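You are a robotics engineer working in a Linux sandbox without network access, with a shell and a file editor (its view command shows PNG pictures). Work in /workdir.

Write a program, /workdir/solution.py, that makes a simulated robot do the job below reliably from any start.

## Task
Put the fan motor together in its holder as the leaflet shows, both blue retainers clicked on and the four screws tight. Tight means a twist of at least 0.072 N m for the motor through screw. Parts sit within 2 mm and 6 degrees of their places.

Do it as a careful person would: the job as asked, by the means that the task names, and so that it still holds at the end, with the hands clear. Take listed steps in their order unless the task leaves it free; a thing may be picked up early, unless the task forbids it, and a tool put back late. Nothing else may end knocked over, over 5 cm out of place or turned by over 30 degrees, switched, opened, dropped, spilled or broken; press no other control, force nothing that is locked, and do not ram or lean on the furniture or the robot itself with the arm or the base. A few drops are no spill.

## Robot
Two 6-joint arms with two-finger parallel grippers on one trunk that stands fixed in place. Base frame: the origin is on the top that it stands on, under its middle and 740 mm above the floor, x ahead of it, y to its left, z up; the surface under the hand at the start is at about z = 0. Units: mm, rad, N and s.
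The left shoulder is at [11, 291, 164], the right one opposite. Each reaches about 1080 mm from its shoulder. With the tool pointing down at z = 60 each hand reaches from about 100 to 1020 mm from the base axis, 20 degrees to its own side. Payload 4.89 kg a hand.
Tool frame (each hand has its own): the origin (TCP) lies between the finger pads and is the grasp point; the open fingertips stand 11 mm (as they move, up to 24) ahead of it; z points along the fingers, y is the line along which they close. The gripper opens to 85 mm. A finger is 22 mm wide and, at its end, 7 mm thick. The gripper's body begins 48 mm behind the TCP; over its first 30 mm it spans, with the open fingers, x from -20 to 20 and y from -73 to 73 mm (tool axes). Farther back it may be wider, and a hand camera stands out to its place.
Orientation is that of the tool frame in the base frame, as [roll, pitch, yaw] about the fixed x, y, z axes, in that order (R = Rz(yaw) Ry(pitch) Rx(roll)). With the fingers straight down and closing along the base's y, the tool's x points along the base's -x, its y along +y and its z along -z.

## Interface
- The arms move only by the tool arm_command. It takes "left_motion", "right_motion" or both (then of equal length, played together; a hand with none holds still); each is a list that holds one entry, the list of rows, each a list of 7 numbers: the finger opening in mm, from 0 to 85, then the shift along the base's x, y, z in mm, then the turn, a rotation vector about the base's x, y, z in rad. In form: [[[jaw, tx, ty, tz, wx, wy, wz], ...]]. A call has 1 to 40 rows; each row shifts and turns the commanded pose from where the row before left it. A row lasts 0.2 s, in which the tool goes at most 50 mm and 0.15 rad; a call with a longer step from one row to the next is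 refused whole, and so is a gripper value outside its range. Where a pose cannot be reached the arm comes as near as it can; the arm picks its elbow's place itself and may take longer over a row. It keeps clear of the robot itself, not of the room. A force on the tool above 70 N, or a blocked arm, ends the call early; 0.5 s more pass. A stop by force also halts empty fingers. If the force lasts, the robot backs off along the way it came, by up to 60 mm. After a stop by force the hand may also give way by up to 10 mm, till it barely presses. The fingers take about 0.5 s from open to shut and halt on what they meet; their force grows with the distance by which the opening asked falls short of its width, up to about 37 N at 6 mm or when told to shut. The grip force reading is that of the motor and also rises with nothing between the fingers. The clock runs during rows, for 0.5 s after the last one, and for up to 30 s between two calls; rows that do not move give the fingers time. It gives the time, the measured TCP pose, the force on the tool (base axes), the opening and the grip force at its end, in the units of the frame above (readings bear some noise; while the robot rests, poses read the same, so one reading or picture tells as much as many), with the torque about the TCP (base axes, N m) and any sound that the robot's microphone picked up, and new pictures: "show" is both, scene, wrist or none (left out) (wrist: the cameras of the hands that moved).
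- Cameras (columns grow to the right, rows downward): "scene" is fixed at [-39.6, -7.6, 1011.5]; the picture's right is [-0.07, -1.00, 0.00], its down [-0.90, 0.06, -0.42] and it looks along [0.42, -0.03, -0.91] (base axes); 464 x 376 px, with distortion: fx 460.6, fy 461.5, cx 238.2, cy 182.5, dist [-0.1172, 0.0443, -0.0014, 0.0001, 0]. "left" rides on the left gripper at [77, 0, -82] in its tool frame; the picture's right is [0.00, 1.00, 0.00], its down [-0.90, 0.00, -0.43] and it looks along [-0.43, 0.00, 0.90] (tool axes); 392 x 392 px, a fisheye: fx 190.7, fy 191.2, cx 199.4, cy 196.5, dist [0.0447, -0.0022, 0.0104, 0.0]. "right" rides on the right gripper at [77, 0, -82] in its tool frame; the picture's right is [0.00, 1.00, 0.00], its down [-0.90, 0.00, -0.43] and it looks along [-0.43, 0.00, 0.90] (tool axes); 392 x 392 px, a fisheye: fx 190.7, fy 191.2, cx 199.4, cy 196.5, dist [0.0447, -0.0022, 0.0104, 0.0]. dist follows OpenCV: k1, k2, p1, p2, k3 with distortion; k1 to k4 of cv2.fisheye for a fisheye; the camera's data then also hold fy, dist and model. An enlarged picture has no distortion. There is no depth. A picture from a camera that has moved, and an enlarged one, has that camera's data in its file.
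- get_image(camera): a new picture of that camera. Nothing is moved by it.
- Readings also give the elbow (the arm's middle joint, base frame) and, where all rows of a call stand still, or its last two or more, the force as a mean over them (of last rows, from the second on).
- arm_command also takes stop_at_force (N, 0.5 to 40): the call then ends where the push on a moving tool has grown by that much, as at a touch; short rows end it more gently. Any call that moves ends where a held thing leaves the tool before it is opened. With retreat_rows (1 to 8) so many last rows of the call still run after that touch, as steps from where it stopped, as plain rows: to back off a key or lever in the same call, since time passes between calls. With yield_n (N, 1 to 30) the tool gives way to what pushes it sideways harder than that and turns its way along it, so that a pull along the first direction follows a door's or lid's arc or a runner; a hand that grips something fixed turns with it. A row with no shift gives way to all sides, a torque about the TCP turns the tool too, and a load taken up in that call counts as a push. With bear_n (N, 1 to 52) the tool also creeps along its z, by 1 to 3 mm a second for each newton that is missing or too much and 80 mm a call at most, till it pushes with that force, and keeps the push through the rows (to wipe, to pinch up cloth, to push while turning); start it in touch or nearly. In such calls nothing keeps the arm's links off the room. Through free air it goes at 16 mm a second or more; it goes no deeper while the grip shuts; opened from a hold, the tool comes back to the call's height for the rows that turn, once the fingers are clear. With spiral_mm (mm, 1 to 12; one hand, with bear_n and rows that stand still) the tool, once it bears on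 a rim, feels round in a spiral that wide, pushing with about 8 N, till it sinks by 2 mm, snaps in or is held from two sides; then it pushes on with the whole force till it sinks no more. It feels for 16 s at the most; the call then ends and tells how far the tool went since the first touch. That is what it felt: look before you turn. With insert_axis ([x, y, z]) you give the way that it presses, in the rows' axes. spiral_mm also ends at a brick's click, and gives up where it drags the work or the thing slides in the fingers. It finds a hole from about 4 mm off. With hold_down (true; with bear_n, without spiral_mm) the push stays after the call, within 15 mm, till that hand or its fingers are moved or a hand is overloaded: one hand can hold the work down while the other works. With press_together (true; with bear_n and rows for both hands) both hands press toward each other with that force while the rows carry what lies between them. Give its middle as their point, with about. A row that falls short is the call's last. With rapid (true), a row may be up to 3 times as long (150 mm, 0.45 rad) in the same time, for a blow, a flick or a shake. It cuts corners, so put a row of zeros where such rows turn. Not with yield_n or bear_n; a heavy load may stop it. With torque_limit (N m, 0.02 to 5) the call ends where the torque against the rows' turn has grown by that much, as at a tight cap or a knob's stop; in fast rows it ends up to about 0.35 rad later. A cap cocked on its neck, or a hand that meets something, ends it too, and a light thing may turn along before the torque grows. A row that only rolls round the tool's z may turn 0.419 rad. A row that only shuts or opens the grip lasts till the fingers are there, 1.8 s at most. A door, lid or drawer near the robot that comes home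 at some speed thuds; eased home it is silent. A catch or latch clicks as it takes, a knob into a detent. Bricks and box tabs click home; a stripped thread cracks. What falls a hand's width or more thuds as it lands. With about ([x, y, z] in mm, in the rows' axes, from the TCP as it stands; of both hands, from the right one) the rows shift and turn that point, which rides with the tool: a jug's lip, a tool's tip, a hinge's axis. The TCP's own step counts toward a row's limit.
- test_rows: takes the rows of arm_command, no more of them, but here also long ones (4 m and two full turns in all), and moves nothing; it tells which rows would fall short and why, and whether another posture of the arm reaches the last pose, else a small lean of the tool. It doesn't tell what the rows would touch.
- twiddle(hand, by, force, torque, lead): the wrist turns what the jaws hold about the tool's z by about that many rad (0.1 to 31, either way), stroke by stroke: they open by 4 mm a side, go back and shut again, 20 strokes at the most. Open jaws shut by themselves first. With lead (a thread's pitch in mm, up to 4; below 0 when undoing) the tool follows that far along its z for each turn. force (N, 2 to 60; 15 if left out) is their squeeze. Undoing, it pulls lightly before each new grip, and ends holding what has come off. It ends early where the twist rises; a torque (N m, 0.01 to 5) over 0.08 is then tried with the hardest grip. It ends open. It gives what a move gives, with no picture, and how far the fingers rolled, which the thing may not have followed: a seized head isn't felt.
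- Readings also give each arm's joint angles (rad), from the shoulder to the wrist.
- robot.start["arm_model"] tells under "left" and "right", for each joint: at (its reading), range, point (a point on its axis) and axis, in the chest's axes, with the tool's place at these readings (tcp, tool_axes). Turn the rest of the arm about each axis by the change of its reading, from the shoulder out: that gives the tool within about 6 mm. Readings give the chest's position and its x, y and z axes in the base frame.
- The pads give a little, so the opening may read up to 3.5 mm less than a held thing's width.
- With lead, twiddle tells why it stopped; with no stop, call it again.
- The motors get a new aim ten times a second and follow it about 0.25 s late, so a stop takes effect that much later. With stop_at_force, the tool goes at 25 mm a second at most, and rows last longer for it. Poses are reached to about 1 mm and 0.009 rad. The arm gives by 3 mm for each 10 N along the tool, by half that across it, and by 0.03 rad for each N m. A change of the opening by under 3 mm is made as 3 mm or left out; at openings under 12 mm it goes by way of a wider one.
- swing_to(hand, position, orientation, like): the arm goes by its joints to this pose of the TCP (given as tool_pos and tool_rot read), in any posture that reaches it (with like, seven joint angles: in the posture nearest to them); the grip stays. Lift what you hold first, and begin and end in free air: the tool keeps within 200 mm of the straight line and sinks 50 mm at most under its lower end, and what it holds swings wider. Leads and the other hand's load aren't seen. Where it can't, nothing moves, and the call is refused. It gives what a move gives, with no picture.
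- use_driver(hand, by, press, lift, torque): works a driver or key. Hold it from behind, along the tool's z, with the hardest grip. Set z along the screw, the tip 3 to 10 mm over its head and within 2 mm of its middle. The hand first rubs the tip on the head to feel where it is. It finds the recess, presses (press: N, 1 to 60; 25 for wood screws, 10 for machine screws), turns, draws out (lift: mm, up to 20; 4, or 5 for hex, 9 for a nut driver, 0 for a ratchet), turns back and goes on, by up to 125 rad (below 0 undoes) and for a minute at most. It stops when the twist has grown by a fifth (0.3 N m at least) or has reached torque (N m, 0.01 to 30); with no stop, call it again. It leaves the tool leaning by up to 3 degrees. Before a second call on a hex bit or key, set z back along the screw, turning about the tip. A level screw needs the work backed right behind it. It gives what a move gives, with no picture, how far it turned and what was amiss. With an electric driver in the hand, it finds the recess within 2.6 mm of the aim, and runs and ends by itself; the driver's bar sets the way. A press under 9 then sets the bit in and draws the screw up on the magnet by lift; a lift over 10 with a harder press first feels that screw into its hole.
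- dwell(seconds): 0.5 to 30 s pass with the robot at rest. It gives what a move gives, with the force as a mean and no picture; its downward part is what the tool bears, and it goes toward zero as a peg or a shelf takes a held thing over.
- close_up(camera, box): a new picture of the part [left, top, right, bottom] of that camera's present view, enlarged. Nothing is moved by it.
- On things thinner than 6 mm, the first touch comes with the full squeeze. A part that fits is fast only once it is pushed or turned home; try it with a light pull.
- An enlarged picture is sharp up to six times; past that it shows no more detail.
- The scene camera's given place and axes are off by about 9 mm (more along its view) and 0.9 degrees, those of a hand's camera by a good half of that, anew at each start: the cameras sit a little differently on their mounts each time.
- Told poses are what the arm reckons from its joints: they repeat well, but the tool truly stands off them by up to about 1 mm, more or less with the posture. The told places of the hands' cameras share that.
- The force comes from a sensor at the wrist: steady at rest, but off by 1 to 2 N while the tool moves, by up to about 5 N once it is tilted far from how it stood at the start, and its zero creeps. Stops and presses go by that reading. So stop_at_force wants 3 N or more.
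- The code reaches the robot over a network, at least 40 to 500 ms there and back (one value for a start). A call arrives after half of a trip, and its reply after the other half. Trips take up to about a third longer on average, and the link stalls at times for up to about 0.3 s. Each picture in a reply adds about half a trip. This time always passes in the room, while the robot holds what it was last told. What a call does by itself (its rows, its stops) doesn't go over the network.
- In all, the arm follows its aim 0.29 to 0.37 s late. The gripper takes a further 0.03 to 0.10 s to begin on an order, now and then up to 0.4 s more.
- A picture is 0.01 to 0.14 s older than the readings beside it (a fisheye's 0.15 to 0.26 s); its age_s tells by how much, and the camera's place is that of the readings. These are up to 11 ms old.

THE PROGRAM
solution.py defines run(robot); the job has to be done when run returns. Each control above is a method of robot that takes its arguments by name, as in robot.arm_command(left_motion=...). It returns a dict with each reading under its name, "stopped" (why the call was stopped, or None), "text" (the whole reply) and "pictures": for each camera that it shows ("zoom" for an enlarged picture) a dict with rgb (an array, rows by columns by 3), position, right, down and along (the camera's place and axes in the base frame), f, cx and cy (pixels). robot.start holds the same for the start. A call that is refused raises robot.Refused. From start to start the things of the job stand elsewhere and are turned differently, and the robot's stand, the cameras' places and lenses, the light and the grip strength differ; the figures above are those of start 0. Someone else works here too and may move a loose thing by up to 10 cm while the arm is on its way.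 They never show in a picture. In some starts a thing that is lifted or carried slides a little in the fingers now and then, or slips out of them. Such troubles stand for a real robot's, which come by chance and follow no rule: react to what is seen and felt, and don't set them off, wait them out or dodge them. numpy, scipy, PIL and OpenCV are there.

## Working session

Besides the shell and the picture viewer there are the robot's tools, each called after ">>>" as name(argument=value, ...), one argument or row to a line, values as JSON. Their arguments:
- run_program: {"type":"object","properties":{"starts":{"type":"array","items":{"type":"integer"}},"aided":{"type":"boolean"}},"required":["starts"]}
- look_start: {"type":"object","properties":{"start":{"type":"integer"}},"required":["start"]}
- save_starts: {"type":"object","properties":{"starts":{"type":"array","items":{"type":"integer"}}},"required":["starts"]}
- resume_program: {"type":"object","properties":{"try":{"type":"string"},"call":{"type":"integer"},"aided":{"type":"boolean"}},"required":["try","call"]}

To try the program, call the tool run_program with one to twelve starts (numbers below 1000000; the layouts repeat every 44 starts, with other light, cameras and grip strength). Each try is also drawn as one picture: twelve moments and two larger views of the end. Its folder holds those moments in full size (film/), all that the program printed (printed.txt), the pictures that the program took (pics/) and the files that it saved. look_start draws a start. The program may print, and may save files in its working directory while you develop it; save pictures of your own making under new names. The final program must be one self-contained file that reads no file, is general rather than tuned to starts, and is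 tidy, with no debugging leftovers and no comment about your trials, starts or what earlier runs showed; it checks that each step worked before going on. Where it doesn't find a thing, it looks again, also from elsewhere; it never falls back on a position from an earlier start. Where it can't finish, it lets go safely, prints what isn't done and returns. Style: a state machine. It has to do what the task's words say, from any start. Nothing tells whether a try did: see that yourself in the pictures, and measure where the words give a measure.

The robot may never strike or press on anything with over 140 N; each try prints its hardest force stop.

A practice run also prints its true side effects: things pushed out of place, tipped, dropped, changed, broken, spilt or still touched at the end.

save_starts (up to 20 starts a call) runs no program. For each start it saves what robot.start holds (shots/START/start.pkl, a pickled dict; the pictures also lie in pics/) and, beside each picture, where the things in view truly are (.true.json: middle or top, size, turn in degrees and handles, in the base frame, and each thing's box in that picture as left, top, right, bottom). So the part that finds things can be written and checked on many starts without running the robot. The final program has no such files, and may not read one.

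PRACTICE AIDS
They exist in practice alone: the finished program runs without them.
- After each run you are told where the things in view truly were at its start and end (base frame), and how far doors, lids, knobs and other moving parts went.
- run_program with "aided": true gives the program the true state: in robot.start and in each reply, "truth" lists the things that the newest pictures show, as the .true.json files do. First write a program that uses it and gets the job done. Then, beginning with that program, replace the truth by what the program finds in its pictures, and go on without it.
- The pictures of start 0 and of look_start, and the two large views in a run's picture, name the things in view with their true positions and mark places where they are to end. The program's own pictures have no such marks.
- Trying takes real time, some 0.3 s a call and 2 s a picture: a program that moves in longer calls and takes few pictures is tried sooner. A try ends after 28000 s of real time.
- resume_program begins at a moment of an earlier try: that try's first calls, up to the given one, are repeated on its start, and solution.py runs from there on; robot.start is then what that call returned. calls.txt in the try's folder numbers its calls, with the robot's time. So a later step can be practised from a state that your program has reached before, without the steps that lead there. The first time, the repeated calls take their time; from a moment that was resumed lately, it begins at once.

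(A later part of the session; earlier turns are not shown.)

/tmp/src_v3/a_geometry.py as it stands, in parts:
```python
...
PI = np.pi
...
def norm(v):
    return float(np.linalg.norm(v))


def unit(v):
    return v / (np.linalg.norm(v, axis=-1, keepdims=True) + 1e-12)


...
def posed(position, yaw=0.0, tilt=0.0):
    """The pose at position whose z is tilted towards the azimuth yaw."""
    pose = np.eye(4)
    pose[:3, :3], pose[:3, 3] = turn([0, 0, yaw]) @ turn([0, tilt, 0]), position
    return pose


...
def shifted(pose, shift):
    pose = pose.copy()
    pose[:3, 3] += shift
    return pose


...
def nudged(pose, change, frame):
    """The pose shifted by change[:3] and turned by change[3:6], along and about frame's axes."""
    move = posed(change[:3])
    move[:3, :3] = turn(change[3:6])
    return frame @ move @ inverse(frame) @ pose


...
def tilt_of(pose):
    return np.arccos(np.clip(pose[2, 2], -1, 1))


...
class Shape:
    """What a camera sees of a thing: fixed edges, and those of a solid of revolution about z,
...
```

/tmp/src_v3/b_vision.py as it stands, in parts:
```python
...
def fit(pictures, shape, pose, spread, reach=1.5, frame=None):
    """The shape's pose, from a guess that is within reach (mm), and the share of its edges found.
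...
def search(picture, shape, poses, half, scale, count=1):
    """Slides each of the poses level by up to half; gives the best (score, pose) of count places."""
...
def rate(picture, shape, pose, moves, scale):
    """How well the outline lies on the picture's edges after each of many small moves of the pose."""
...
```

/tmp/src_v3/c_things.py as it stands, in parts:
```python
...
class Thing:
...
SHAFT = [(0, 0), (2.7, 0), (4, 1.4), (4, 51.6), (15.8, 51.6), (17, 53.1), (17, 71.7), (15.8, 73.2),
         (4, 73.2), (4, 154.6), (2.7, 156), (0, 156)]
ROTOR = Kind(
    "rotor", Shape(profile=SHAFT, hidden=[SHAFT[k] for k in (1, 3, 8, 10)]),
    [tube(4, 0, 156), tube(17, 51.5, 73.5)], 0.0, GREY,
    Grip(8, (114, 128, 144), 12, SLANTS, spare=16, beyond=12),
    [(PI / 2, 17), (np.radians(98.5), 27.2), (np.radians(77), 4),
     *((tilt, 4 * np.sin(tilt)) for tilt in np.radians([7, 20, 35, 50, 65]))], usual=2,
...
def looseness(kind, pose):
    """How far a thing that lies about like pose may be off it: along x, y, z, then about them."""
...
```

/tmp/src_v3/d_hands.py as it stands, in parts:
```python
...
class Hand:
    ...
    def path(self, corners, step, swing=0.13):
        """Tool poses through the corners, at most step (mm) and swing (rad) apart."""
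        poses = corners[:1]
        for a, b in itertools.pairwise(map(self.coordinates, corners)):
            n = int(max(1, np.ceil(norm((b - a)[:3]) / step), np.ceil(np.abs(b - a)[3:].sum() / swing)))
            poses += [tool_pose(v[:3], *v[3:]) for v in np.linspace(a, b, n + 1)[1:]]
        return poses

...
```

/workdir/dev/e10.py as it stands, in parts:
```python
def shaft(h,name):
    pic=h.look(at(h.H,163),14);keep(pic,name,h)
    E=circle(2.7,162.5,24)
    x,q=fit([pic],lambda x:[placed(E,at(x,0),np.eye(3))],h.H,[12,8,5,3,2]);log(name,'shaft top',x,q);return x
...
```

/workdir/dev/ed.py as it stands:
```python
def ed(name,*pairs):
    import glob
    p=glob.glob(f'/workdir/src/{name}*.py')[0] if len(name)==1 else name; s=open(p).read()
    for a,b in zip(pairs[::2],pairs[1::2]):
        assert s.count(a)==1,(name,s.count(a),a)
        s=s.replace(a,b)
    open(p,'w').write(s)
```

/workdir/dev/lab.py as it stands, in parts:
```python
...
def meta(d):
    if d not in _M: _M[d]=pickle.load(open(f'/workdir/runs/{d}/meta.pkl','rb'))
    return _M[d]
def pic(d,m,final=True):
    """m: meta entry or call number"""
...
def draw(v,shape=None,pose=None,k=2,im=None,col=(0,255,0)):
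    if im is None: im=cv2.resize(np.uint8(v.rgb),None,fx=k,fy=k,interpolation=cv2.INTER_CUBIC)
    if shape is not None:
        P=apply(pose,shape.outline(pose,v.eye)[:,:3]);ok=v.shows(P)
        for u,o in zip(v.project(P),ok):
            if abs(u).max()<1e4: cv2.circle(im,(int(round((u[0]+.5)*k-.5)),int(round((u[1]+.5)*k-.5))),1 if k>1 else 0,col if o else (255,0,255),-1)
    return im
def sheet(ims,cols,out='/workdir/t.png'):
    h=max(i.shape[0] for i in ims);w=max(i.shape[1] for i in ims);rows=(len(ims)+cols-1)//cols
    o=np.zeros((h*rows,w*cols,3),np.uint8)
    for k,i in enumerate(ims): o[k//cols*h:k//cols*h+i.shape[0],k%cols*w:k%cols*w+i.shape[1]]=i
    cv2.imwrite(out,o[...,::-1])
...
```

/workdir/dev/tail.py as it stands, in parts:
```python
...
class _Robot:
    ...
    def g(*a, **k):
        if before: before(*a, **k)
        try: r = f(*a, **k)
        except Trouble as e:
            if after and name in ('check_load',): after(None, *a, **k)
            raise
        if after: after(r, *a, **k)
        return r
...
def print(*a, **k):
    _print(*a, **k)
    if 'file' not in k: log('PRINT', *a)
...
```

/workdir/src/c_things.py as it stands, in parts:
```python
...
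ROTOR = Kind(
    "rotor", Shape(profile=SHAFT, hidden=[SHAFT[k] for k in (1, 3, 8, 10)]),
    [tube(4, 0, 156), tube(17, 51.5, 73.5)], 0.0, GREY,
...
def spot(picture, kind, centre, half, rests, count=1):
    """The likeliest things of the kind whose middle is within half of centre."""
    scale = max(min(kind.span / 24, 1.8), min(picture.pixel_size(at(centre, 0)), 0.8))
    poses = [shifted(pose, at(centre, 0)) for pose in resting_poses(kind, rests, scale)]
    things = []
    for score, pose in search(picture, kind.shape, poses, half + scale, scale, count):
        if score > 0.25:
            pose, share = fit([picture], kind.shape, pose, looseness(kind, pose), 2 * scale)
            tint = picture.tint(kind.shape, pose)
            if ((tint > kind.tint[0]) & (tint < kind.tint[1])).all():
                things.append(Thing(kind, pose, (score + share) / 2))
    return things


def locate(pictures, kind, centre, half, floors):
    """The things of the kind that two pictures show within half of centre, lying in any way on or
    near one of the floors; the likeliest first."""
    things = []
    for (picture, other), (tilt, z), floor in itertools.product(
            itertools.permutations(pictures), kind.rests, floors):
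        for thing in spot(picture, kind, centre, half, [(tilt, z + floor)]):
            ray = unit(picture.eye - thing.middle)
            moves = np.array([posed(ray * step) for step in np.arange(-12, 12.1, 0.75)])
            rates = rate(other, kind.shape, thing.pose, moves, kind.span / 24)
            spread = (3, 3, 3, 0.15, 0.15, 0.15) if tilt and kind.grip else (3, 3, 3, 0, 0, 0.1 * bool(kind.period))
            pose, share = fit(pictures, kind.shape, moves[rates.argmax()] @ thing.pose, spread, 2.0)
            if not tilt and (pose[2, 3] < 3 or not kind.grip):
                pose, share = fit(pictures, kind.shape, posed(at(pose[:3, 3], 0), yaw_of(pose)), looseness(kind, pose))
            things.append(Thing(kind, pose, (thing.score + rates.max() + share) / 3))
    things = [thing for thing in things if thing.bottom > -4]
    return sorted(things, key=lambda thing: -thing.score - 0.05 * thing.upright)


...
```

```bash
cd /workdir && for r in 52 56 63 9 61; do echo "# $r"; grep "rotor" runs/028_start$r/log.txt | grep -v "STATE\|stand\|not done\|measure\|go into" | sed "s/  */ /g; s/^ *\([0-9]*\) [0-9.]* /\1 /; s/ foot \[[^]]*\] mid / /; s/ z \[[^]]*\] d=/ d=/; s/rotor//g" | cut -c1-170 | head -$([ $r = 56 ] && echo 22 || echo 9); done
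```

```text
# 52
71 locate  ['0.37 t89 a-22 [216. 217. 18.]', '0.28 t65 a-28 [219. 211. 42.]', '0.25 t65 a-21 [222. 221. 37.]']
71 seek  [216.5 214.64 16.98] -> None | TRUE [215.0, 215.0, 17.0] yaw 66.0 tilt 90 d=[ 1.5 -0.36 -0.02]
77 locate  ['0.46 t90 a-23 [216. 216. 15.]', '0.28 t66 a-28 [219. 211. 43.]', '0.23 t36 a-36 [209. 212. 67.]']
77 seek  [225.04 220.21 16.96] -> None | TRUE [215.0, 215.0, 17.0] yaw 66.0 tilt 90 d=[10.04 5.21 -0.04]
83 locate  ['0.23 t65 a-0 [529. 96. 40.]', '0.21 t101 a89 [537. 99. 22.]', '0.21 t49 a-117 [519. 106. 51.]']
83 seek  [533.27 94.58 16.98] -> None | TRUE [215.0, 215.0, 17.0] yaw 66.0 tilt 90 d=[ 318.27 -120.42 -0.02]
129 locate  ['0.33 t21 a169 [ 528. -166. 82.]', '0.31 t20 a168 [ 533. -166. 74.]', '0.26 t51 a-154 [ 559. -175. 53.]']
129 seek  [ 545.29 -160.1 66.08] -> None | TRUE [215.0, 215.0, 17.0] yaw 66.0 tilt 90 d=[ 330.29 -375.1 49.08]
137 locate  ['0.30 t20 a145 [414. 313. 76.]', '0.24 t7 a112 [396. 293. 79.]', '0.24 t22 a-139 [415. 301. 71.]']
# 56
71 locate  ['0.58 t90 a-6 [320. 76. 17.]', '0.49 t94 a-5 [320. 76. 15.]', '0.48 t93 a-5 [320. 76. 15.]']
71 seek  [321. 76.19 16.99] ->  [319.91 75.7 17.46] yaw -137.2 tilt 90.0 sc 0.58 | TRUE [321.0, 76.0, 17.0] yaw -97.0 tilt 90 d=[-1.09 -0.3 0.46]
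71 found  [319.91 75.7 17.46] yaw -137.2 tilt 90.0 sc 0.58
404 locate  ['0.67 t90 a-6 [320. 76. 17.]', '0.65 t90 a-6 [320. 76. 17.]', '0.54 t92 a-7 [321. 77. 19.]']
404 examined  [319.53 76.32 17.15] yaw -17.6 tilt 89.5 sc 0.58 | TRUE [321.0, 76.0, 17.0] yaw -97.0 tilt 90 d=[-1.47 0.32 0.15]
410 PRINT pick: the  slipped out of the left hand
416 locate  ['0.52 t90 a173 [311. 78. 17.]', '0.51 t90 a173 [310. 78. 17.]', '0.48 t91 a173 [310. 78. 17.]']
416 examined  [311.04 77.55 16.95] yaw -177.9 tilt 89.8 sc 0.58 | TRUE [343.0, 74.0, 17.0] yaw -97.0 tilt 90 d=[-31.96 3.55 -0.05]
419 examined  [310.51 77.62 17.02] yaw 176.8 tilt 89.6 sc 0.58 | TRUE [343.0, 74.0, 17.0] yaw -97.0 tilt 90 d=[-32.49 3.62 0.02]
426 load left in tool [80.64 0.42 92.26]  [310.27 77.93 74.02] yaw -156.9 tilt 89.4 sc 0.70 | TRUE [342.0, 74.0, 75.0] yaw -98.0 tilt 90 d=[-31.73 3.93 -0.98]
429 load left in tool [81.44 0.57 92.01]  [320.93 -22.66 184.44] yaw -90.1 tilt 0.5 sc 0.75 | TRUE [322.0, -22.0, 153.0] yaw -79.0 tilt 179 d=[-1.07 -0.66 31.44]
538 load left in tool [81.46 0.36 92.11]  [320.11 -24.83 184.31] yaw -90.2 tilt 0.2 sc 0.73 | TRUE [321.0, -25.0, 153.0] yaw -81.0 tilt 180 d=[-0.89 0.17 31.31]
654 locate  ['0.57 t89 a45 [220. 81. 17.]', '0.56 t89 a45 [220. 81. 17.]', '0.54 t91 a44 [220. 81. 17.]']
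654 examined  [219.95 80.58 17.31] yaw 36.3 tilt 89.3 sc 1.00 | TRUE [198.0, 58.0, 17.0] yaw -45.0 tilt 90 d=[21.95 22.58 0.31]
659 PRINT pick: the fingers met something at the 
667 locate  ['0.57 t90 a45 [220. 81. 17.]', '0.55 t90 a45 [220. 81. 17.]', '0.53 t90 a45 [220. 81. 17.]']
667 examined  [219.97 80.59 17.05] yaw 15.2 tilt 89.8 sc 1.00 | TRUE [198.0, 58.0, 17.0] yaw -45.0 tilt 90 d=[21.97 22.59 0.05]
672 PRINT pick: the fingers met something at the 
680 locate  ['0.58 t90 a45 [220. 81. 17.]', '0.44 t96 a42 [220. 79. 14.]', '0.40 t90 a41 [220. 79. 14.]']
680 examined  [220.34 80.78 17.12] yaw -2.1 tilt 89.9 sc 1.00 | TRUE [198.0, 58.0, 17.0] yaw -45.0 tilt 90 d=[22.34 22.78 0.12]
687 load left in tool [98.19 0.05 71.26]  [219.71 80.97 73.36] yaw 88.7 tilt 89.8 sc 0.66 | TRUE [197.0, 58.0, 73.0] yaw -45.0 tilt 90 d=[22.71 22.97 0.36]
690 load left in tool [98.25 0.57 71.78]  [321.83 -24.83 184.22] yaw -44.6 tilt 0.2 sc 0.65 | TRUE [323.0, -26.0, 152.0] yaw -79.0 tilt 180 d=[-1.17 1.17 32.22]
# 63
71 locate  ['0.43 t89 a-108 [470. 57. 17.]', '0.41 t89 a-108 [471. 57. 17.]', '0.38 t97 a-106 [472. 59. 13.]']
71 seek  [469. 56.36 17.05] -> None | TRUE [469.0, 56.0, 17.0] yaw -19.0 tilt 90 d=[0. 0.36 0.05]
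77 locate  ['0.32 t87 a-91 [341. 14. 22.]', '0.30 t87 a-92 [350. 14. 19.]', '0.29 t100 a-89 [350. 17. 19.]']
77 seek  [341.85 15.85 15.75] -> None | TRUE [469.0, 56.0, 17.0] yaw -19.0 tilt 90 d=[-127.15 -40.15 -1.25]
83 locate  ['0.42 t90 a71 [480. 87. 16.]', '0.34 t94 a71 [480. 86. 16.]', '0.32 t81 a75 [481. 89. 17.]']
83 seek  [478.68 87.95 16.97] -> None | TRUE [469.0, 56.0, 17.0] yaw -19.0 tilt 90 d=[ 9.68 31.95 -0.03]
97 locate  ['0.26 t65 a-140 [ 553. -107. 40.]', '0.24 t97 a-86 [ 533. -102. 18.]', '0.23 t50 a146 [ 548. -105. 58.]']
97 seek  [ 541.84 -116.34 66.26] -> None | TRUE [469.0, 56.0, 17.0] yaw -19.0 tilt 90 d=[ 72.84 -172.34 49.26]
103 locate  ['0.33 t21 a-168 [ 535. -104. 82.]', '0.29 t50 a155 [ 555. -101. 55.]', '0.28 t20 a-165 [527. -90. 79.]']
# 9
71 locate  ['0.58 t90 a7 [315. 284. 23.]', '0.55 t91 a7 [316. 284. 19.]', '0.55 t91 a7 [316. 284. 18.]']
71 seek  [315.69 284.33 15.82] ->  [315.19 284.44 22.77] yaw -177.5 tilt 90.3 sc 0.58 | TRUE [318.0, 284.0, 17.0] yaw 98.0 tilt 90 d=[-2.81 0.44 5.77]
71 found  [315.19 284.44 22.77] yaw -177.5 tilt 90.3 sc 0.58
326 locate  ['0.57 t90 a8 [317. 284. 17.]', '0.42 t97 a5 [315. 284. 12.]', '0.41 t97 a6 [315. 285. 17.]']
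326 examined  [317.03 283.67 16.83] yaw -75.4 tilt 90.0 sc 0.58 | TRUE [318.0, 284.0, 17.0] yaw 98.0 tilt 90 d=[-0.97 -0.33 -0.17]
329 examined  [317. 283.84 16.86] yaw -122.7 tilt 90.1 sc 0.58 | TRUE [318.0, 284.0, 17.0] yaw 98.0 tilt 90 d=[-1. -0.16 -0.14]
332 examined  [316.34 284.03 17.08] yaw 0.7 tilt 89.3 sc 0.58 | TRUE [318.0, 284.0, 17.0] yaw 98.0 tilt 90 d=[-1.66 0.03 0.08]
339 load left in tool [101.52 0. 122.87]  [316.87 283.99 69.42] yaw 33.1 tilt 89.5 sc 1.00 | TRUE [325.0, 285.0, 39.0] yaw 97.0 tilt 63 d=[-8.13 -1.01 30.42]
339 PRINT pick: the  is not where the fingers took it
# 61
71 locate  ['0.55 t90 a46 [416. 153. 17.]', '0.52 t92 a46 [415. 152. 15.]', '0.23 t51 a58 [403. 160. 65.]']
71 seek  [416.08 151.97 16.98] ->  [415.71 152.71 16.8 ] yaw 123.9 tilt 90.0 sc 0.55 | TRUE [416.0, 153.0, 17.0] yaw 136.0 tilt 90 d=[-0.29 -0.29 -0.2 ]
71 found  [415.71 152.71 16.8 ] yaw 123.9 tilt 90.0 sc 0.55
319 locate  ['0.61 t89 a46 [415. 152. 18.]', '0.57 t91 a45 [416. 153. 18.]', '0.57 t90 a46 [416. 152. 17.]']
319 examined  [415.33 152.3 17.65] yaw 41.0 tilt 89.0 sc 0.55 | TRUE [416.0, 153.0, 17.0] yaw 136.0 tilt 90 d=[-0.67 -0.7 0.65]
326 load left in tool [102.9 0. 121.95]  [414.81 151.88 70.49] yaw 50.4 tilt 89.1 sc 1.00 | TRUE [421.0, 158.0, 39.0] yaw 134.0 tilt 62 d=[-6.19 -6.12 31.49]
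326 PRINT pick: the  is not where the fingers took it
330 load left in tool [102.9 0. 121.95]  [320.28 -25.42 184.16] yaw 0.5 tilt 0.2 sc 1.00 | TRUE [367.0, -25.0, 202.0] yaw 83.0 tilt 42 d=[-46.72 -0.42 -17.84]
330 PRINT place: the  is not where the fingers took it
```

```bash
cd /workdir && export OMP_NUM_THREADS=1 && cat > /tmp/a.py <<'EOF'
exec(open('/workdir/dev/lab.py').read())
def lying(mid,az,tilt=90):
    p=posed([0,0,0],np.radians(az),np.radians(tilt)); return shifted(p,np.array(mid)-Thing(ROTOR,p).middle)
ims=[]
for d,n,mid,az in [('028_start52',71,(215,215,17),-24),('028_start63',71,(469,56,17),-109),('028_start56',416,(343,74,17),-7)]:
    ms=[m for m in meta(d) if m['n']<=n][-2:]
    ps=[pic(d,m) for m in ms]
    pose,sh=fit(ps,ROTOR.shape,lying(mid,az),(3,3,0.3,.02,.02,.1),3); print(sh,Thing(ROTOR,pose).middle)
    for p in ps[:1]: ims+= [draw(p,k=2),draw(p,ROTOR.shape,pose,2)]
sheet([i[130:650] for i in ims],2)
EOF
python /tmp/a.py
```

```text
0.6267701983451843 [215.35 215.07  17.01]
0.5243605971336365 [468.89  56.29  17.02]
0.7585881948471069 [341.98  73.65  16.93]
```

View /workdir/t.png

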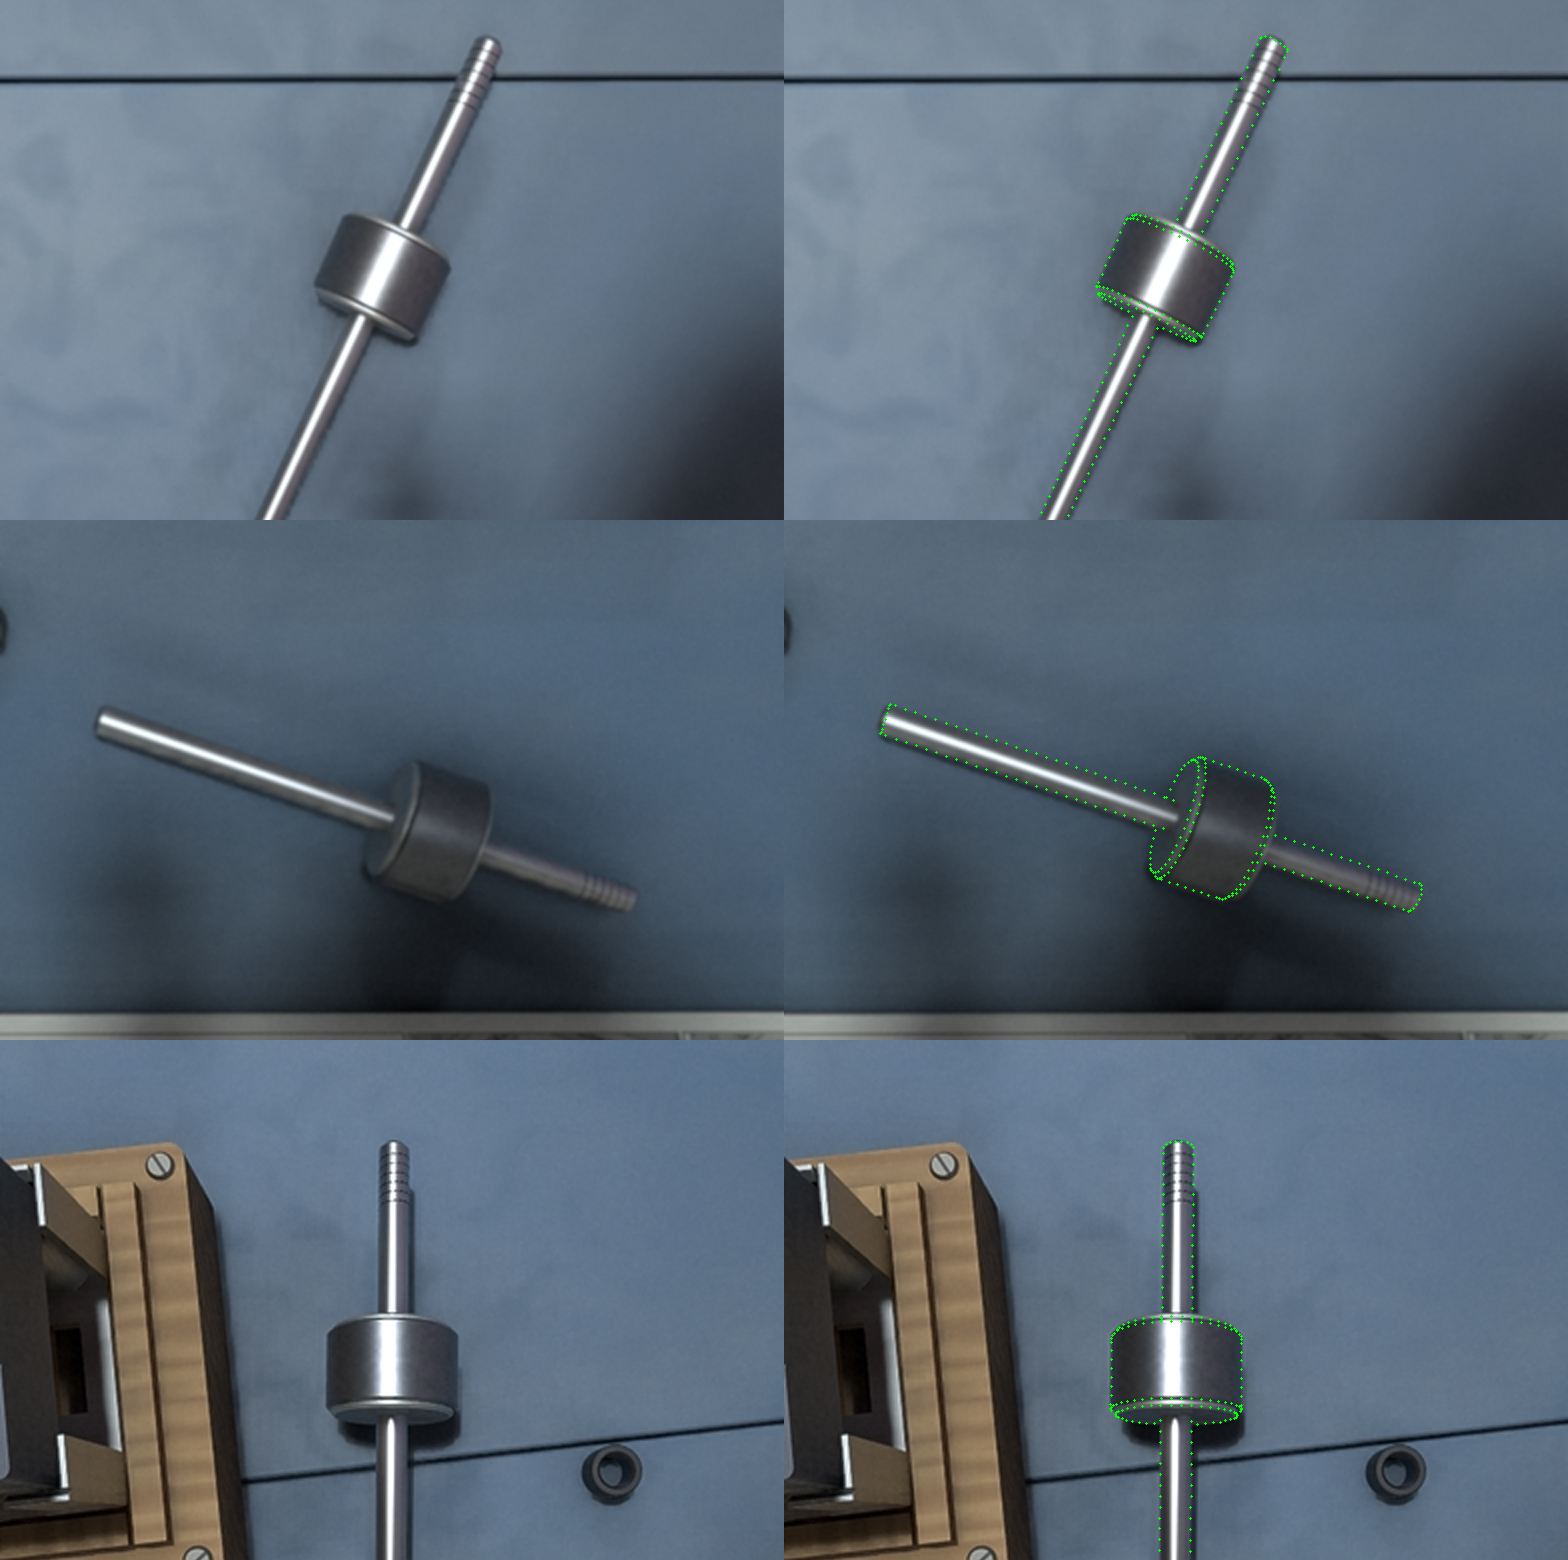

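```bash
cd /workdir && export OMP_NUM_THREADS=1 && cat > dev/t_rotor.py <<'EOF'
exec(open('/workdir/dev/lab.py').read())
def lying(mid,az,tilt=90):
    p=posed([0,0,0],np.radians(az),np.radians(tilt)); return shifted(p,np.array(mid)-Thing(ROTOR,p).middle)
def cases(runs):
    for d in runs:
        M=[m for m in meta(d) if m['who'] in ('seek','examine') and (abs(m['radius']-ROTOR.span-20)<.1 or abs(m['radius']-ROTOR.span-12)<.1)]
        k=0;cnt=0;bad=0
        while k+1<len(M):
            a,b=M[k:k+2]
            if norm(a['point']-b['point'])<.01 and b['n']-a['n']<9:
                k+=2
                t=[t for t in a['truth']+b['truth'] if t['name']=='motor rotor']
                if not t: continue
                t=t[0];near=norm(a['point']-t['centre'])<40
                if near and cnt<3: cnt+=1
                elif not near and bad<2: bad+=1
                else: continue
                yield d,a,b,t,near
            else: k+=1
RUNS=[os.path.basename(d) for d in sorted(glob.glob('/workdir/runs/02[78]_*'))]
EOF
cat > /tmp/a.py <<'EOF'
exec(open('/workdir/dev/t_rotor.py').read())
S2=Shape(profile=SHAFT, hidden=[SHAFT[k] for k in (1,3,4,7,8,10)])
I=np.eye(4)[None]
for d,a,b,t,near in cases(RUNS):
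    if not near or a['who']!='seek' and d[4:] not in ('start56','start63','start52'): continue
    ps=[pic(d,a),pic(d,b)]
    h=t['foot_top_z'][1]-t['foot_top_z'][0]
    if abs(t['centre'][2]-17)>1.5: continue
    pose=lying(t['centre'],t['yaw']-90)
    c=[fit(ps,ROTOR.shape,lying(t['centre'],t['yaw']+s),(3,3,0.3,.02,.02,.1),3) for s in (90,-90)]
    pose=max(c,key=lambda x:x[1])[0]
    s='%s %d %s'%(d[2:],a['n'],a['who'][:2])
    for P in (pose,pose@posed([0,0,124.8],0,PI)):
        s+=' |'
        for sh in (ROTOR.shape,S2):
            Q,share=fit(ps,sh,P,(3,3,0.3,.02,.02,.1),2)
            s+=' sh%.2f'%share+' r'+'/'.join('%.2f'%np.mean([rate(p,sh,Q,I,sc)[0] for p in ps]) for sc in (3.3,1.5,0.7))
        s+=' h'+'/'.join('%.2f'%max([rate(p,ROTOR.head,Q,I,sc)[0] for p in ps]) for sc in (1.5,))
    print(s,flush=True)
EOF
python /tmp/a.py
```

```text
7_start47 66 se | sh0.63 r0.46/0.50/0.55 sh0.69 r0.55/0.55/0.58 h0.42 | sh0.50 r0.30/0.36/0.43 sh0.52 r0.36/0.37/0.42 h-0.01
7_start48 68 se | sh0.60 r0.46/0.52/0.57 sh0.59 r0.54/0.56/0.57 h0.51 | sh0.50 r0.35/0.42/0.49 sh0.47 r0.40/0.43/0.45 h0.12
7_start52 68 se | sh0.73 r0.44/0.52/0.63 sh0.75 r0.51/0.54/0.63 h0.56 | sh0.63 r0.34/0.44/0.50 sh0.60 r0.38/0.42/0.46 h0.06
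7_start52 74 se | sh0.72 r0.44/0.51/0.63 sh0.72 r0.50/0.54/0.62 h0.47 | sh0.64 r0.35/0.41/0.53 sh0.60 r0.39/0.42/0.49 h0.00
7_start52 222 se | sh0.78 r0.46/0.52/0.65 sh0.84 r0.52/0.56/0.68 h0.71 | sh0.64 r0.36/0.40/0.51 sh0.65 r0.39/0.40/0.48 h0.07
7_start57 66 se | sh0.73 r0.41/0.48/0.60 sh0.79 r0.47/0.48/0.58 h0.54 | sh0.62 r0.34/0.39/0.49 sh0.66 r0.39/0.37/0.47 h-0.00
7_start58 68 se | sh0.66 r0.42/0.53/0.62 sh0.71 r0.51/0.58/0.66 h0.78 | sh0.59 r0.32/0.45/0.55 sh0.62 r0.40/0.49/0.57 h-0.03
7_start9 80 se | sh0.75 r0.45/0.54/0.67 sh0.86 r0.52/0.59/0.73 h0.84 | sh0.69 r0.36/0.47/0.60 sh0.77 r0.42/0.47/0.62 h0.01
7_start9 564 se | sh0.72 r0.49/0.51/0.60 sh0.76 r0.52/0.51/0.61 h0.53 | sh0.60 r0.39/0.43/0.48 sh0.63 r0.42/0.41/0.47 h0.01
8_start47 66 se | sh0.67 r0.46/0.49/0.57 sh0.72 r0.54/0.53/0.59 h0.41 | sh0.52 r0.31/0.38/0.44 sh0.55 r0.36/0.39/0.43 h-0.01
8_start52 68 se | sh0.64 r0.45/0.51/0.61 sh0.71 r0.51/0.55/0.61 h0.54 | sh0.53 r0.35/0.43/0.50 sh0.53 r0.38/0.41/0.45 h0.06
8_start52 74 se | sh0.72 r0.44/0.51/0.61 sh0.74 r0.50/0.53/0.60 h0.45 | sh0.61 r0.36/0.42/0.52 sh0.62 r0.39/0.42/0.50 h0.00
8_start52 210 se | sh0.71 r0.50/0.56/0.66 sh0.77 r0.56/0.58/0.68 h0.72 | sh0.60 r0.39/0.44/0.52 sh0.60 r0.42/0.42/0.49 h0.09
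8_start56 68 se | sh0.71 r0.46/0.52/0.62 sh0.77 r0.52/0.57/0.66 h0.60 | sh0.65 r0.41/0.45/0.55 sh0.71 r0.45/0.50/0.57 h0.08
8_start56 401 ex | sh0.81 r0.47/0.59/0.71 sh0.88 r0.58/0.64/0.75 h0.60 | sh0.66 r0.27/0.44/0.55 sh0.71 r0.33/0.44/0.52 h-0.00
8_start56 413 ex | sh0.79 r0.45/0.58/0.73 sh0.82 r0.53/0.60/0.72 h0.27 | sh0.64 r0.36/0.45/0.56 sh0.73 r0.38/0.47/0.55 h0.00
8_start60 74 se | sh0.71 r0.46/0.48/0.60 sh0.74 r0.57/0.52/0.61 h0.64 | sh0.63 r0.36/0.39/0.50 sh0.61 r0.43/0.38/0.47 h0.01
8_start61 68 se | sh0.64 r0.48/0.52/0.55 sh0.64 r0.55/0.55/0.58 h0.79 | sh0.55 r0.36/0.39/0.45 sh0.53 r0.41/0.40/0.44 h0.03
8_start63 68 se | sh0.52 r0.46/0.48/0.48 sh0.51 r0.57/0.52/0.49 h0.51 | sh0.40 r0.36/0.37/0.37 sh0.37 r0.46/0.40/0.34 h0.04
8_start63 80 se | sh0.52 r0.43/0.47/0.48 sh0.51 r0.56/0.53/0.49 h0.50 | sh0.42 r0.32/0.38/0.38 sh0.37 r0.41/0.39/0.34 h0.09
8_start63 519 se | sh0.47 r0.44/0.46/0.46 sh0.50 r0.57/0.53/0.48 h0.46 | sh0.42 r0.35/0.38/0.39 sh0.38 r0.45/0.40/0.35 h0.06
8_start89 68 se | sh0.71 r0.46/0.56/0.64 sh0.76 r0.54/0.58/0.65 h0.31 | sh0.61 r0.35/0.45/0.54 sh0.63 r0.39/0.45/0.50 h0.06
8_start9 68 se | sh0.69 r0.45/0.54/0.66 sh0.77 r0.54/0.60/0.70 h0.80 | sh0.64 r0.36/0.48/0.58 sh0.70 r0.42/0.50/0.61 h0.00
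8_start93 74 se | sh0.62 r0.45/0.54/0.58 sh0.66 r0.51/0.62/0.66 h0.79 | sh0.55 r0.37/0.46/0.50 sh0.55 r0.38/0.51/0.53 h0.02
8_start98 66 se | sh0.60 r0.47/0.57/0.58 sh0.63 r0.57/0.61/0.59 h0.60 | sh0.49 r0.38/0.46/0.46 sh0.48 r0.43/0.48/0.44 h0.15
```

```bash
cd /workdir && export OMP_NUM_THREADS=1 && python - <<'EOF'
exec(open('/workdir/dev/ed.py').read())
ed('c','hidden=[SHAFT[k] for k in (1, 3, 8, 10)]','hidden=[SHAFT[k] for k in (1, 3, 4, 7, 8, 10)]',
'''        if score > 0.25:
            pose, share = fit([picture], kind.shape, pose, looseness(kind, pose), 2 * scale)
''','''        if score > 0.25:
            reach = 2 * scale
            if kind is ROTOR:    # the shine on its shaft misleads a fit that begins far off
                middle = posed(Thing(kind, pose).middle)
                swung = [nudged(pose, [0, 0, 0, 0, 0, yaw], middle) for yaw in np.linspace(-0.05, 0.05, 9)]
                (score, pose), reach = search(picture, kind.shape, swung, 3, 0.7)[0], 1.2
            pose, share = fit([picture], kind.shape, pose, looseness(kind, pose), reach)
''',
'''            ray = unit(picture.eye - thing.middle)
            moves = np.array([posed(ray * step) for step in np.arange(-12, 12.1, 0.75)])
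            rates = rate(other, kind.shape, thing.pose, moves, kind.span / 24)
''','''            if kind is ROTOR:
                thing.pose = right_way_round(pictures, thing.pose)
            ray = unit(picture.eye - thing.middle)
            moves = np.array([posed(ray * step) for step in np.arange(-12, 12.1, 0.75)])
            rates = rate(other, kind.shape, thing.pose, moves, min(kind.span / 24, 2))
''',
'''def locate(pictures''','''def right_way_round(pictures, pose):
    """The rotor looks much the same end for end about its core, but for the end of its long shaft."""
    return max((pose, pose @ posed([0, 0, 124.8], 0, PI)),
               key=lambda pose: max(rate(p, ROTOR.head, pose, np.eye(4)[None], 2)[0] for p in pictures))


def locate(pictures''')
EOF
cat > /tmp/a.py <<'EOF'
exec(open('/workdir/dev/t_rotor.py').read())
k=int(sys.argv[1]);out=[]
for d,a,b,t,near in cases(RUNS[k::2]):
    ps=[pic(d,a),pic(d,b)]
    r=locate(ps,ROTOR,a['point'],15 if a['who']=='seek' else 10,[0])
    r=r and r[0]
    if not near: out.append(r.score if r else 0)
    else: print(d[2:]+'.%d'%a['n'],a['who'][:2],'%.0f'%norm(a['point']-t['centre']),'%.2f e%.1f t%.0f'%(r.score,norm(r.middle-t['centre']),np.degrees(tilt_of(r.pose))) if r else None,end=' | ',flush=True)
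print('\nfalse',np.round(sorted(out),2))
EOF
(python /tmp/a.py 0 > /tmp/o0 2>&1 &); python /tmp/a.py 1; sleep 20; cat /tmp/o0
```

```text
7_start46.291 ex 0 0.71 e1.9 t89 | 7_start48.68 se 1 0.66 e2.4 t91 | 7_start48.339 ex 3 0.78 e1.6 t89 | 7_start52.68 se 1 0.69 e0.6 t90 | 7_start52.74 se 11 0.45 e3.0 t96 | 7_start52.222 se 30 0.58 e7.8 t90 | 7_start57.66 se 2 0.59 e2.3 t94 | 7_start57.315 ex 2 0.70 e1.2 t90 | 7_start57.331 ex 1 0.69 e1.1 t90 | 7_start9.80 se 5 0.73 e1.7 t90 | 7_start9.512 ex 2 0.73 e1.7 t89 | 7_start9.564 se 5 0.54 e4.5 t93 | 8_start52.68 se 2 0.64 e0.6 t90 | 8_start52.74 se 11 0.68 e1.3 t90 | 8_start52.210 se 30 0.59 e2.6 t90 | 8_start60.74 se 2 0.65 e0.4 t89 | 8_start60.369 ex 0 0.68 e1.2 t90 | 8_start63.68 se 0 0.52 e0.3 t90 | 8_start63.80 se 33 0.50 e3.1 t91 | 8_start63.519 se 0 0.51 e0.3 t90 | 8_start9.68 se 3 0.70 e2.4 t90 | 8_start9.323 ex 6 0.70 e0.9 t90 | 8_start9.353 ex 1 0.77 e1.2 t90 | 8_start98.66 se 2 0.64 e1.4 t90 | 8_start98.287 ex 3 0.63 e0.9 t90 | 
false [0.31 0.32 0.35 0.37 0.37 0.45]
7_start44.120 se 2 0.74 e1.5 t7 | 7_start44.439 ex 2 0.77 e1.8 t7 | 7_start47.66 se 5 0.67 e0.2 t90 | 7_start50.324 ex 1 0.72 e0.9 t90 | 7_start58.68 se 2 0.69 e1.5 t90 | 7_start58.297 ex 1 0.48 e2.7 t94 | 7_start58.317 ex 10 0.69 e0.4 t90 | 8_start47.66 se 3 0.67 e0.9 t90 | 8_start47.531 ex 1 0.65 e0.3 t90 | 8_start47.545 ex 11 0.60 e3.5 t92 | 8_start56.68 se 0 0.70 e1.1 t90 | 8_start56.401 ex 1 0.72 e0.4 t90 | 8_start56.413 ex 24 0.71 e1.9 t90 | 8_start61.68 se 1 0.57 e1.5 t89 | 8_start61.316 ex 0 0.69 e1.2 t89 | 8_start89.68 se 0 0.71 e3.3 t90 | 8_start89.293 ex 1 0.71 e1.1 t90 | 8_start89.315 ex 9 0.76 e0.5 t89 | 8_start93.74 se 0 0.66 e0.5 t90 | 8_start93.296 ex 0 0.66 e0.3 t90 | 8_start93.315 ex 3 0.67 e1.0 t90 | 
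false [0.24 0.28]
```

```bash
cd /workdir && sed -i 's/search(picture, kind.shape, swung, 3, 0.7)/search(picture, kind.shape, swung, 6, 0.7)/' src/c_things.py && cat > dev/g.sh <<'EOF'
#!/bin/sh
# g.sh RUN from to [width] : compact log with moves
cd /workdir
W=400 ./lg $1 $2 $3 a | grep -v "  test\|nominal\|measure\|not done" | sed "s/    \. arm//; s/  */ /g; s/{'stop_at_force': \(.\)}/s\1/; s/^ *\([0-9]*\) [0-9.]* /\1 /; s/ foot \[[^]]*\] mid / /; s/ z \[[^]]*\] d=/ d=/; s/\.[0-9]*\([] ]\)/\1/g" | cut -c1-${4:-150}
EOF
chmod +x dev/g.sh; n=$(grep "STATE PICK 9" runs/028_start60/log.txt | head -1 | awk '{print $1}'); dev/g.sh 028_start60 $n $((n+75)) | grep -v locate
```

```text
472 sighted rotor [321 74 86] yaw 0 tilt 0 sc 0 miss [ 1 -0 0] | TRUE [321.0, 75.0, 86] yaw 91 tilt 0 d=[ 0 -0 0]
472 == STATE PICK 9 front end shield cpu 81
474 l 27 [449 259 559] [ 0 -0] F [ 0 -0 0] w 22 g 0 
476 r 40 [277 391 83] [-73 0] F [-0 0 0] w 38 g 0 
477 r 1 [278 391 84] [-73 -0] F [-0 0 0] w 38 g 0 
477 grasp right [278 392 50] [-73 0 ] held [ 0 0 50] 
480 r 10 [344 411 84] [-73 -0] F [-1 0 1] w 38 g 0 
481 PRINT pick: the front end shield is no longer where it was seen
481 == STATE RECOVER 9 front end shield cpu 85
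481 == STATE FIND 9 front end shield cpu 85
483 r 40 [ 448 -259 559] [-0 -0] F [0 1 0] w 38 g 0 
485 l 15 [399 284 350] [0 0] F [0 0 0] w 0 g 33 
493 l 15 [449 259 559] [0 0] F [0 0 1 ] w 0 g 33 
495 r 15 [ 400 -284 350] [0 0] F [0 0 0] w 0 g 33 
503 r 18 [400 -0 349] [-0 0] F [-0 0 0] w 0 g 33 
509 found front end shield [226 386 17 ] yaw 17 tilt 0 sc 0.80
511 r 20 [ 450 -259 560] [-0 0] F [-0 -0 -0] w 0 g 34 
513 l 25 [320 74 209] [-0 0] F [0 0 1] w 0 g 34 
516 l 20 [320 74 209] [90 -0] F [0 0 1 ] w 0 g 33 
517 sighted rotor [321 74 86] yaw -0 tilt 0 sc 0 miss [ 1 -0 0] | TRUE [321.0, 75.0, 86] yaw 91 tilt 0 d=[ 0 -0 0]
517 == STATE PICK 9 front end shield cpu 88
519 l 27 [449 259 559] [0 0] F [0 0 1] w 0 g 33 
521 r 40 [226 387 108] [-163 -0] F [ 0 0 -0] w 38 g 0 
522 r 2 [226 387 84] [-163 -0] F [-0 0 0] w 38 g 0 
522 grasp right [226 386 50] [-162 0 ] held [ 0 0 50] 
523 examined front end shield [225 386 17 ] yaw 17 tilt 0 sc 0 | TRUE [225.0, 387.0, 18] yaw 107 tilt 0 d=[ 0 -0 -0 ]
525 r 8 [225 386 83] [-163 -0] F [-0 -0 0] w 38 g 0 
525 grasp right [225 386 50] [-162 0 ] held [ 0 0 50] 
526 r 4 s5 [225 387 64] [-163 -0] F [-1 0 0] w 38 g 0 
527 r 10 s4 [224 387 49] [-163 -0] F [-0 0 0] w 38 g 0 
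528 r 2 [224 387 50] [-163 0] F [-1 0 1] w 28 g 42 
529 r 5 [224 386 82] [-163 0] F [-0 0 -0] w 28 g 42 
530 load right in tool [ 0 -0 50 ] front end shield [224 387 50 ] yaw 17 tilt 0 sc 0 | TRUE [225.0, 387.0, 50] yaw 107 tilt 0 d=[-0 0 -0 ]
530 == STATE PLACE 9 front end shield cpu 95
532 r 23 [224 386 244 ] [-163 -0] F [ 0 0 -0] w 0 g 33 the held thing left the tool thud 
532 PRINT place: the front end shield slipped out of the right hand
532 == STATE RECOVER 9 front end shield cpu 96
532 == STATE CONFIRM 9 front end shield cpu 96
534 r 18 [320 74 210] [-163 -0] F [-1 0 0] w 0 g 33 
537 r 40 [320 75 210] [-66 0] F [0 1 0] w 0 g 33 
538 r 4 [320 75 210] [-73 0] F [-0 0 0] w 0 g 33 
539 sighted front end shield [321 75 93] yaw 0 tilt 0 sc 0 miss [ 1 1 -0] | TRUE [185.0, 545.0, 18] yaw 110 tilt 180 d=[ 136 -469 75]
541 r 28 [ 449 -260 558] [-0 -0] F [-0 0 0] w 0 g 33 
543 l 23 [319 24 275] [0 0] F [0 0 1] w 0 g 34 
546 l 10 [321 125 274] [-0 -0] F [0 0 1] w 0 g 34 
547 seek front end shield [320 75 80 ] -> None | TRUE [185.0, 545.0, 18] yaw 110 tilt 180 d=[ 135 -469 62 ]
547 PRINT confirm: the front end shield does not sit in its place
547 == STATE RECOVER 9 front end shield cpu 97
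547 == STATE FIND 9 front end shield cpu 97
```

```bash
cd /workdir && n=$(grep "screw does not sit" runs/028_start9/log.txt | head -1 | awk '{print $1}'); dev/g.sh 028_start9 $((n-42)) $((n+48)) 170 | grep -v "STATE\|^[0-9]* [lr] [0-9][0-9] \[" 
```

```text
566 r 37 s5 [344 -0 125] [-119 1] F [ 0 0 -0] w 8 g 42 TOUCH 
566 lowered foot [344 -0 56] home [344 -0 57 ]
567 r 2 [344 -0 125 ] [-119 1] F [ 0 0 -1 ] w 17 g 0 
568 r 7 [344 -0 209] [-119 1] F [ 1 0 -1] w 17 g 0 
570 r 8 [344 -0 209] [-119 -0] F [ 1 0 -1] w 17 g 0 
574 sighted screw [344 -0 83] yaw -0 tilt 0 sc 0 miss [0 0 0] | TRUE [345.0, -1.0, 83] yaw 151 tilt 0 d=[-0 0 0]
576 grasp right [ 410 -280 72] [-30 0 ] held [ 0 0 68] 
577 examined screw [ 410 -279 30 ] yaw -0 tilt 0 sc 1 | TRUE [410.0, -280.0, 30] yaw -90 tilt 0 d=[0 0 0 ]
579 r 8 [ 410 -279 105] [-30 0] F [ 1 0 -1] w 17 g 0 
579 grasp right [ 410 -279 72] [-30 0 ] held [ 0 0 68] 
580 r 4 s5 [ 410 -280 86] [-30 -0] F [ 0 -0 -0] w 17 g 0 
581 r 10 s4 [ 410 -279 72] [-30 0] F [ 1 0 -1] w 17 g 0 
582 r 2 [ 410 -279 72] [-30 0] F [ 0 -0 -0] w 8 g 43 
583 r 5 [ 410 -279 105] [-30 0] F [ 1 0 -1] w 8 g 43 
584 load right in tool [ 0 0 68 ] screw [ 410 -279 62 ] yaw -30 tilt 0 sc 0 | TRUE [410.0, -280.0, 63] yaw -90 tilt 0 d=[ 0 0 -0 ]
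587 follow 0 [ 0 0 68]
587 load right in tool [ 0 0 68] screw [293 -48 205] yaw 27 tilt 0 sc 0 | TRUE [293.0, -50.0, 238] yaw -17 tilt 1 d=[ 0 1 -32]
588 r 2 [294 -50 247] [27 0] F [ 0 0 -1] w 8 g 41 
589 r 19 s5 [295 -49 174 ] [27 0] F [ 1 0 -1] w 8 g 40 
590 r 2 [295 -50 172 ] [27 0] F [ 1 -0 -1] w 8 g 41 
591 r 2 [294 -50 170] [27 0] F [ 1 0 -0] w 8 g 42 
592 r 2 [295 -50 171] [27 0] F [ 1 -0 -0] w 8 g 40 
593 r 2 [295 -50 171] [27 0] F [ 1 -0 -1 ] w 8 g 41 
594 r 37 s5 [295 -49 124] [27 0] F [1 0 0] w 8 g 41 
594 lowered foot [295 -48 55] home [295 -49 57 ]
595 r 2 [295 -49 124] [27 1] F [ 1 0 -0] w 17 g 0 
596 r 7 [295 -49 208 ] [27 0] F [ 1 -0 -1] w 17 g 0 
598 r 8 [294 -49 209 ] [27 0] F [ 1 0 -1] w 17 g 0 
602 sighted screw [291 -48 82] yaw -0 tilt 0 sc 0 miss [-3 1 -0] | TRUE [345.0, -1.0, 83] yaw 151 tilt 0 d=[-53 -47 -0]
608 locate screw ['0 t90 a89 [298 -16 12]', '0 t92 a-91 [297 -29 16]', '0 t93 a-91 [285 -36 54]']
608 seek screw [319 -24 80 ] -> None | TRUE [345.0, -1.0, 83] yaw 151 tilt 0 d=[-25 -23 -3 ]
608 PRINT confirm: the screw does not sit in its place
644 locate screw ['0 t91 a93 [52 6 9]']
644 seek screw [53 4 3] -> None | TRUE [345.0, -1.0, 83] yaw 151 tilt 0 d=[-291 5 -79]
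652 locate screw ['0 t87 a-53 [ 90 -466 -0]', '0 t85 a40 [ 108 -479 12]']
652 seek screw [ 93 -477 3] -> None | TRUE [278.0, -280.0, 266] yaw -45 tilt 1 d=[-184 -197 -262]
```

```bash
cd /workdir && export OMP_NUM_THREADS=1 && W=200 ./lg 028_start9 583 597 a | cut -c13-200; grep "^ *6[01][0-9] .*arm r" runs/028_start9/log.txt | cut -c1-130 | head -4; cat > /tmp/a.py <<'EOF'
exec(open('/workdir/dev/lab.py').read())
d='028_start9'
ms=[m for m in meta(d) if 584<=m['n']<=602]
print([(m['n'],m['who'],[t['centre'] for t in m['truth'] if 'screw' in t['name'] and t['centre'][2]>90]) for m in ms])
sheet([draw(pic(d,m),k=1) for m in ms],4)
EOF
python /tmp/a.py
```

```text
   . arm r 5  [ 410.7 -279.5  105.7] [-30.   0.] F [ 1.4  0.1 -1.6] w 8.8 g 43.2   
  nominal [-0.09  0.   68.9 ]
load right in tool [ 0.23  0.2  68.9 ] screw foot [ 410.47 -279.42   36.8 ] mid [ 410.63 -279.43   62.8 ] yaw -30.2 tilt 0.3 sc 0.70 | TRUE [410.0, -280.0, 63.0] yaw -90.0 tilt 0 z [37.0, 
== STATE PLACE 11 screw cpu 105
   . arm r 18  [294.1 -49.7 247.9] [27.  0.] F [ 1.   0.2 -1.5] w 8.8 g 41.5   
  nominal [ 0.23  0.2  68.9 ]
  follow 0.35 [ 0.4   0.83 68.89]
load right in tool [ 0.4   0.83 68.89] screw foot [293.61 -48.58 179.01] mid [293.78 -48.9  205.01] yaw 27.2 tilt 0.8 sc 0.35 | TRUE [293.0, -50.0, 238.0] yaw -17.0 tilt 1 z [212.0, 265.0]
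   . arm r 2  [294.9 -50.2 247.7] [27.  0.] F [ 0.9  0.  -1.1] w 8.8 g 41.4   
   . arm r 19 {'stop_at_force': 5} [295.3 -49.6 174. ] [27.  0.] F [ 1.3  0.1 -1.2] w 8.8 g 40.9   
   . arm r 2  [295.9 -50.9 172. ] [27.  0.] F [ 1.2 -0.2 -1.1] w 8.8 g 41.2   
   . arm r 2  [294.8 -50.3 170.8] [27.  0.] F [ 1.5  0.  -0.9] w 8.8 g 42.0   
   . arm r 2  [295.9 -50.8 171.9] [27.  0.] F [ 1.6 -0.2 -0.9] w 8.8 g 40.7   
   . arm r 2  [295.8 -50.8 171.9] [27.  0.] F [ 1.5 -0.2 -1. ] w 8.8 g 41.0   
   . arm r 37 {'stop_at_force': 5} [295.7 -49.8 124.3] [27.  0.] F [1.2 0.4 0.5] w 8.8 g 41.4   
lowered foot [295.21 -48.68  55.41] home [295.01 -49.38  57.  ]
   . arm r 2  [295.6 -49.9 124.5] [27.  1.] F [ 1.3  0.  -0.3] w 17.3 g 0.2   
   . arm r 7  [295.6 -49.9 208. ] [27.  0.] F [ 1.1 -0.3 -1.8] w 17.3 g 0.1   
== STATE CONFIRM 11 screw cpu 105
 601 1066.5    . arm r 20  [294.5 -49.5 209.1] [117.  -0.] F [ 1.1 -0.3 -1.2] w 17.3 g 0.0   
 604 1071.9    . arm r 22  [320.7 -75.4 274.6] [0. 0.] F [ 1.9  0.2 -1.4] w 8.8 g 41.1   
 607 1074.9    . arm r 10  [319.5  25.2 274.9] [ 0. -0.] F [ 1.4  0.1 -1.4] w 8.8 g 41.5   
 610 1081.8    . arm r 24  [ 449.8 -260.1  560.5] [ 0. -0.] F [ 1.9  0.4 -1.7] w 8.8 g 41.1   
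[(584, 'check_load', []), (587, 'check_load', [[293.0, -50.0, 238.0]]), (599, 'view', [[296.0, -56.0, 199.0]]), (602, 'view', [[301.0, -48.0, 199.0]])]
```

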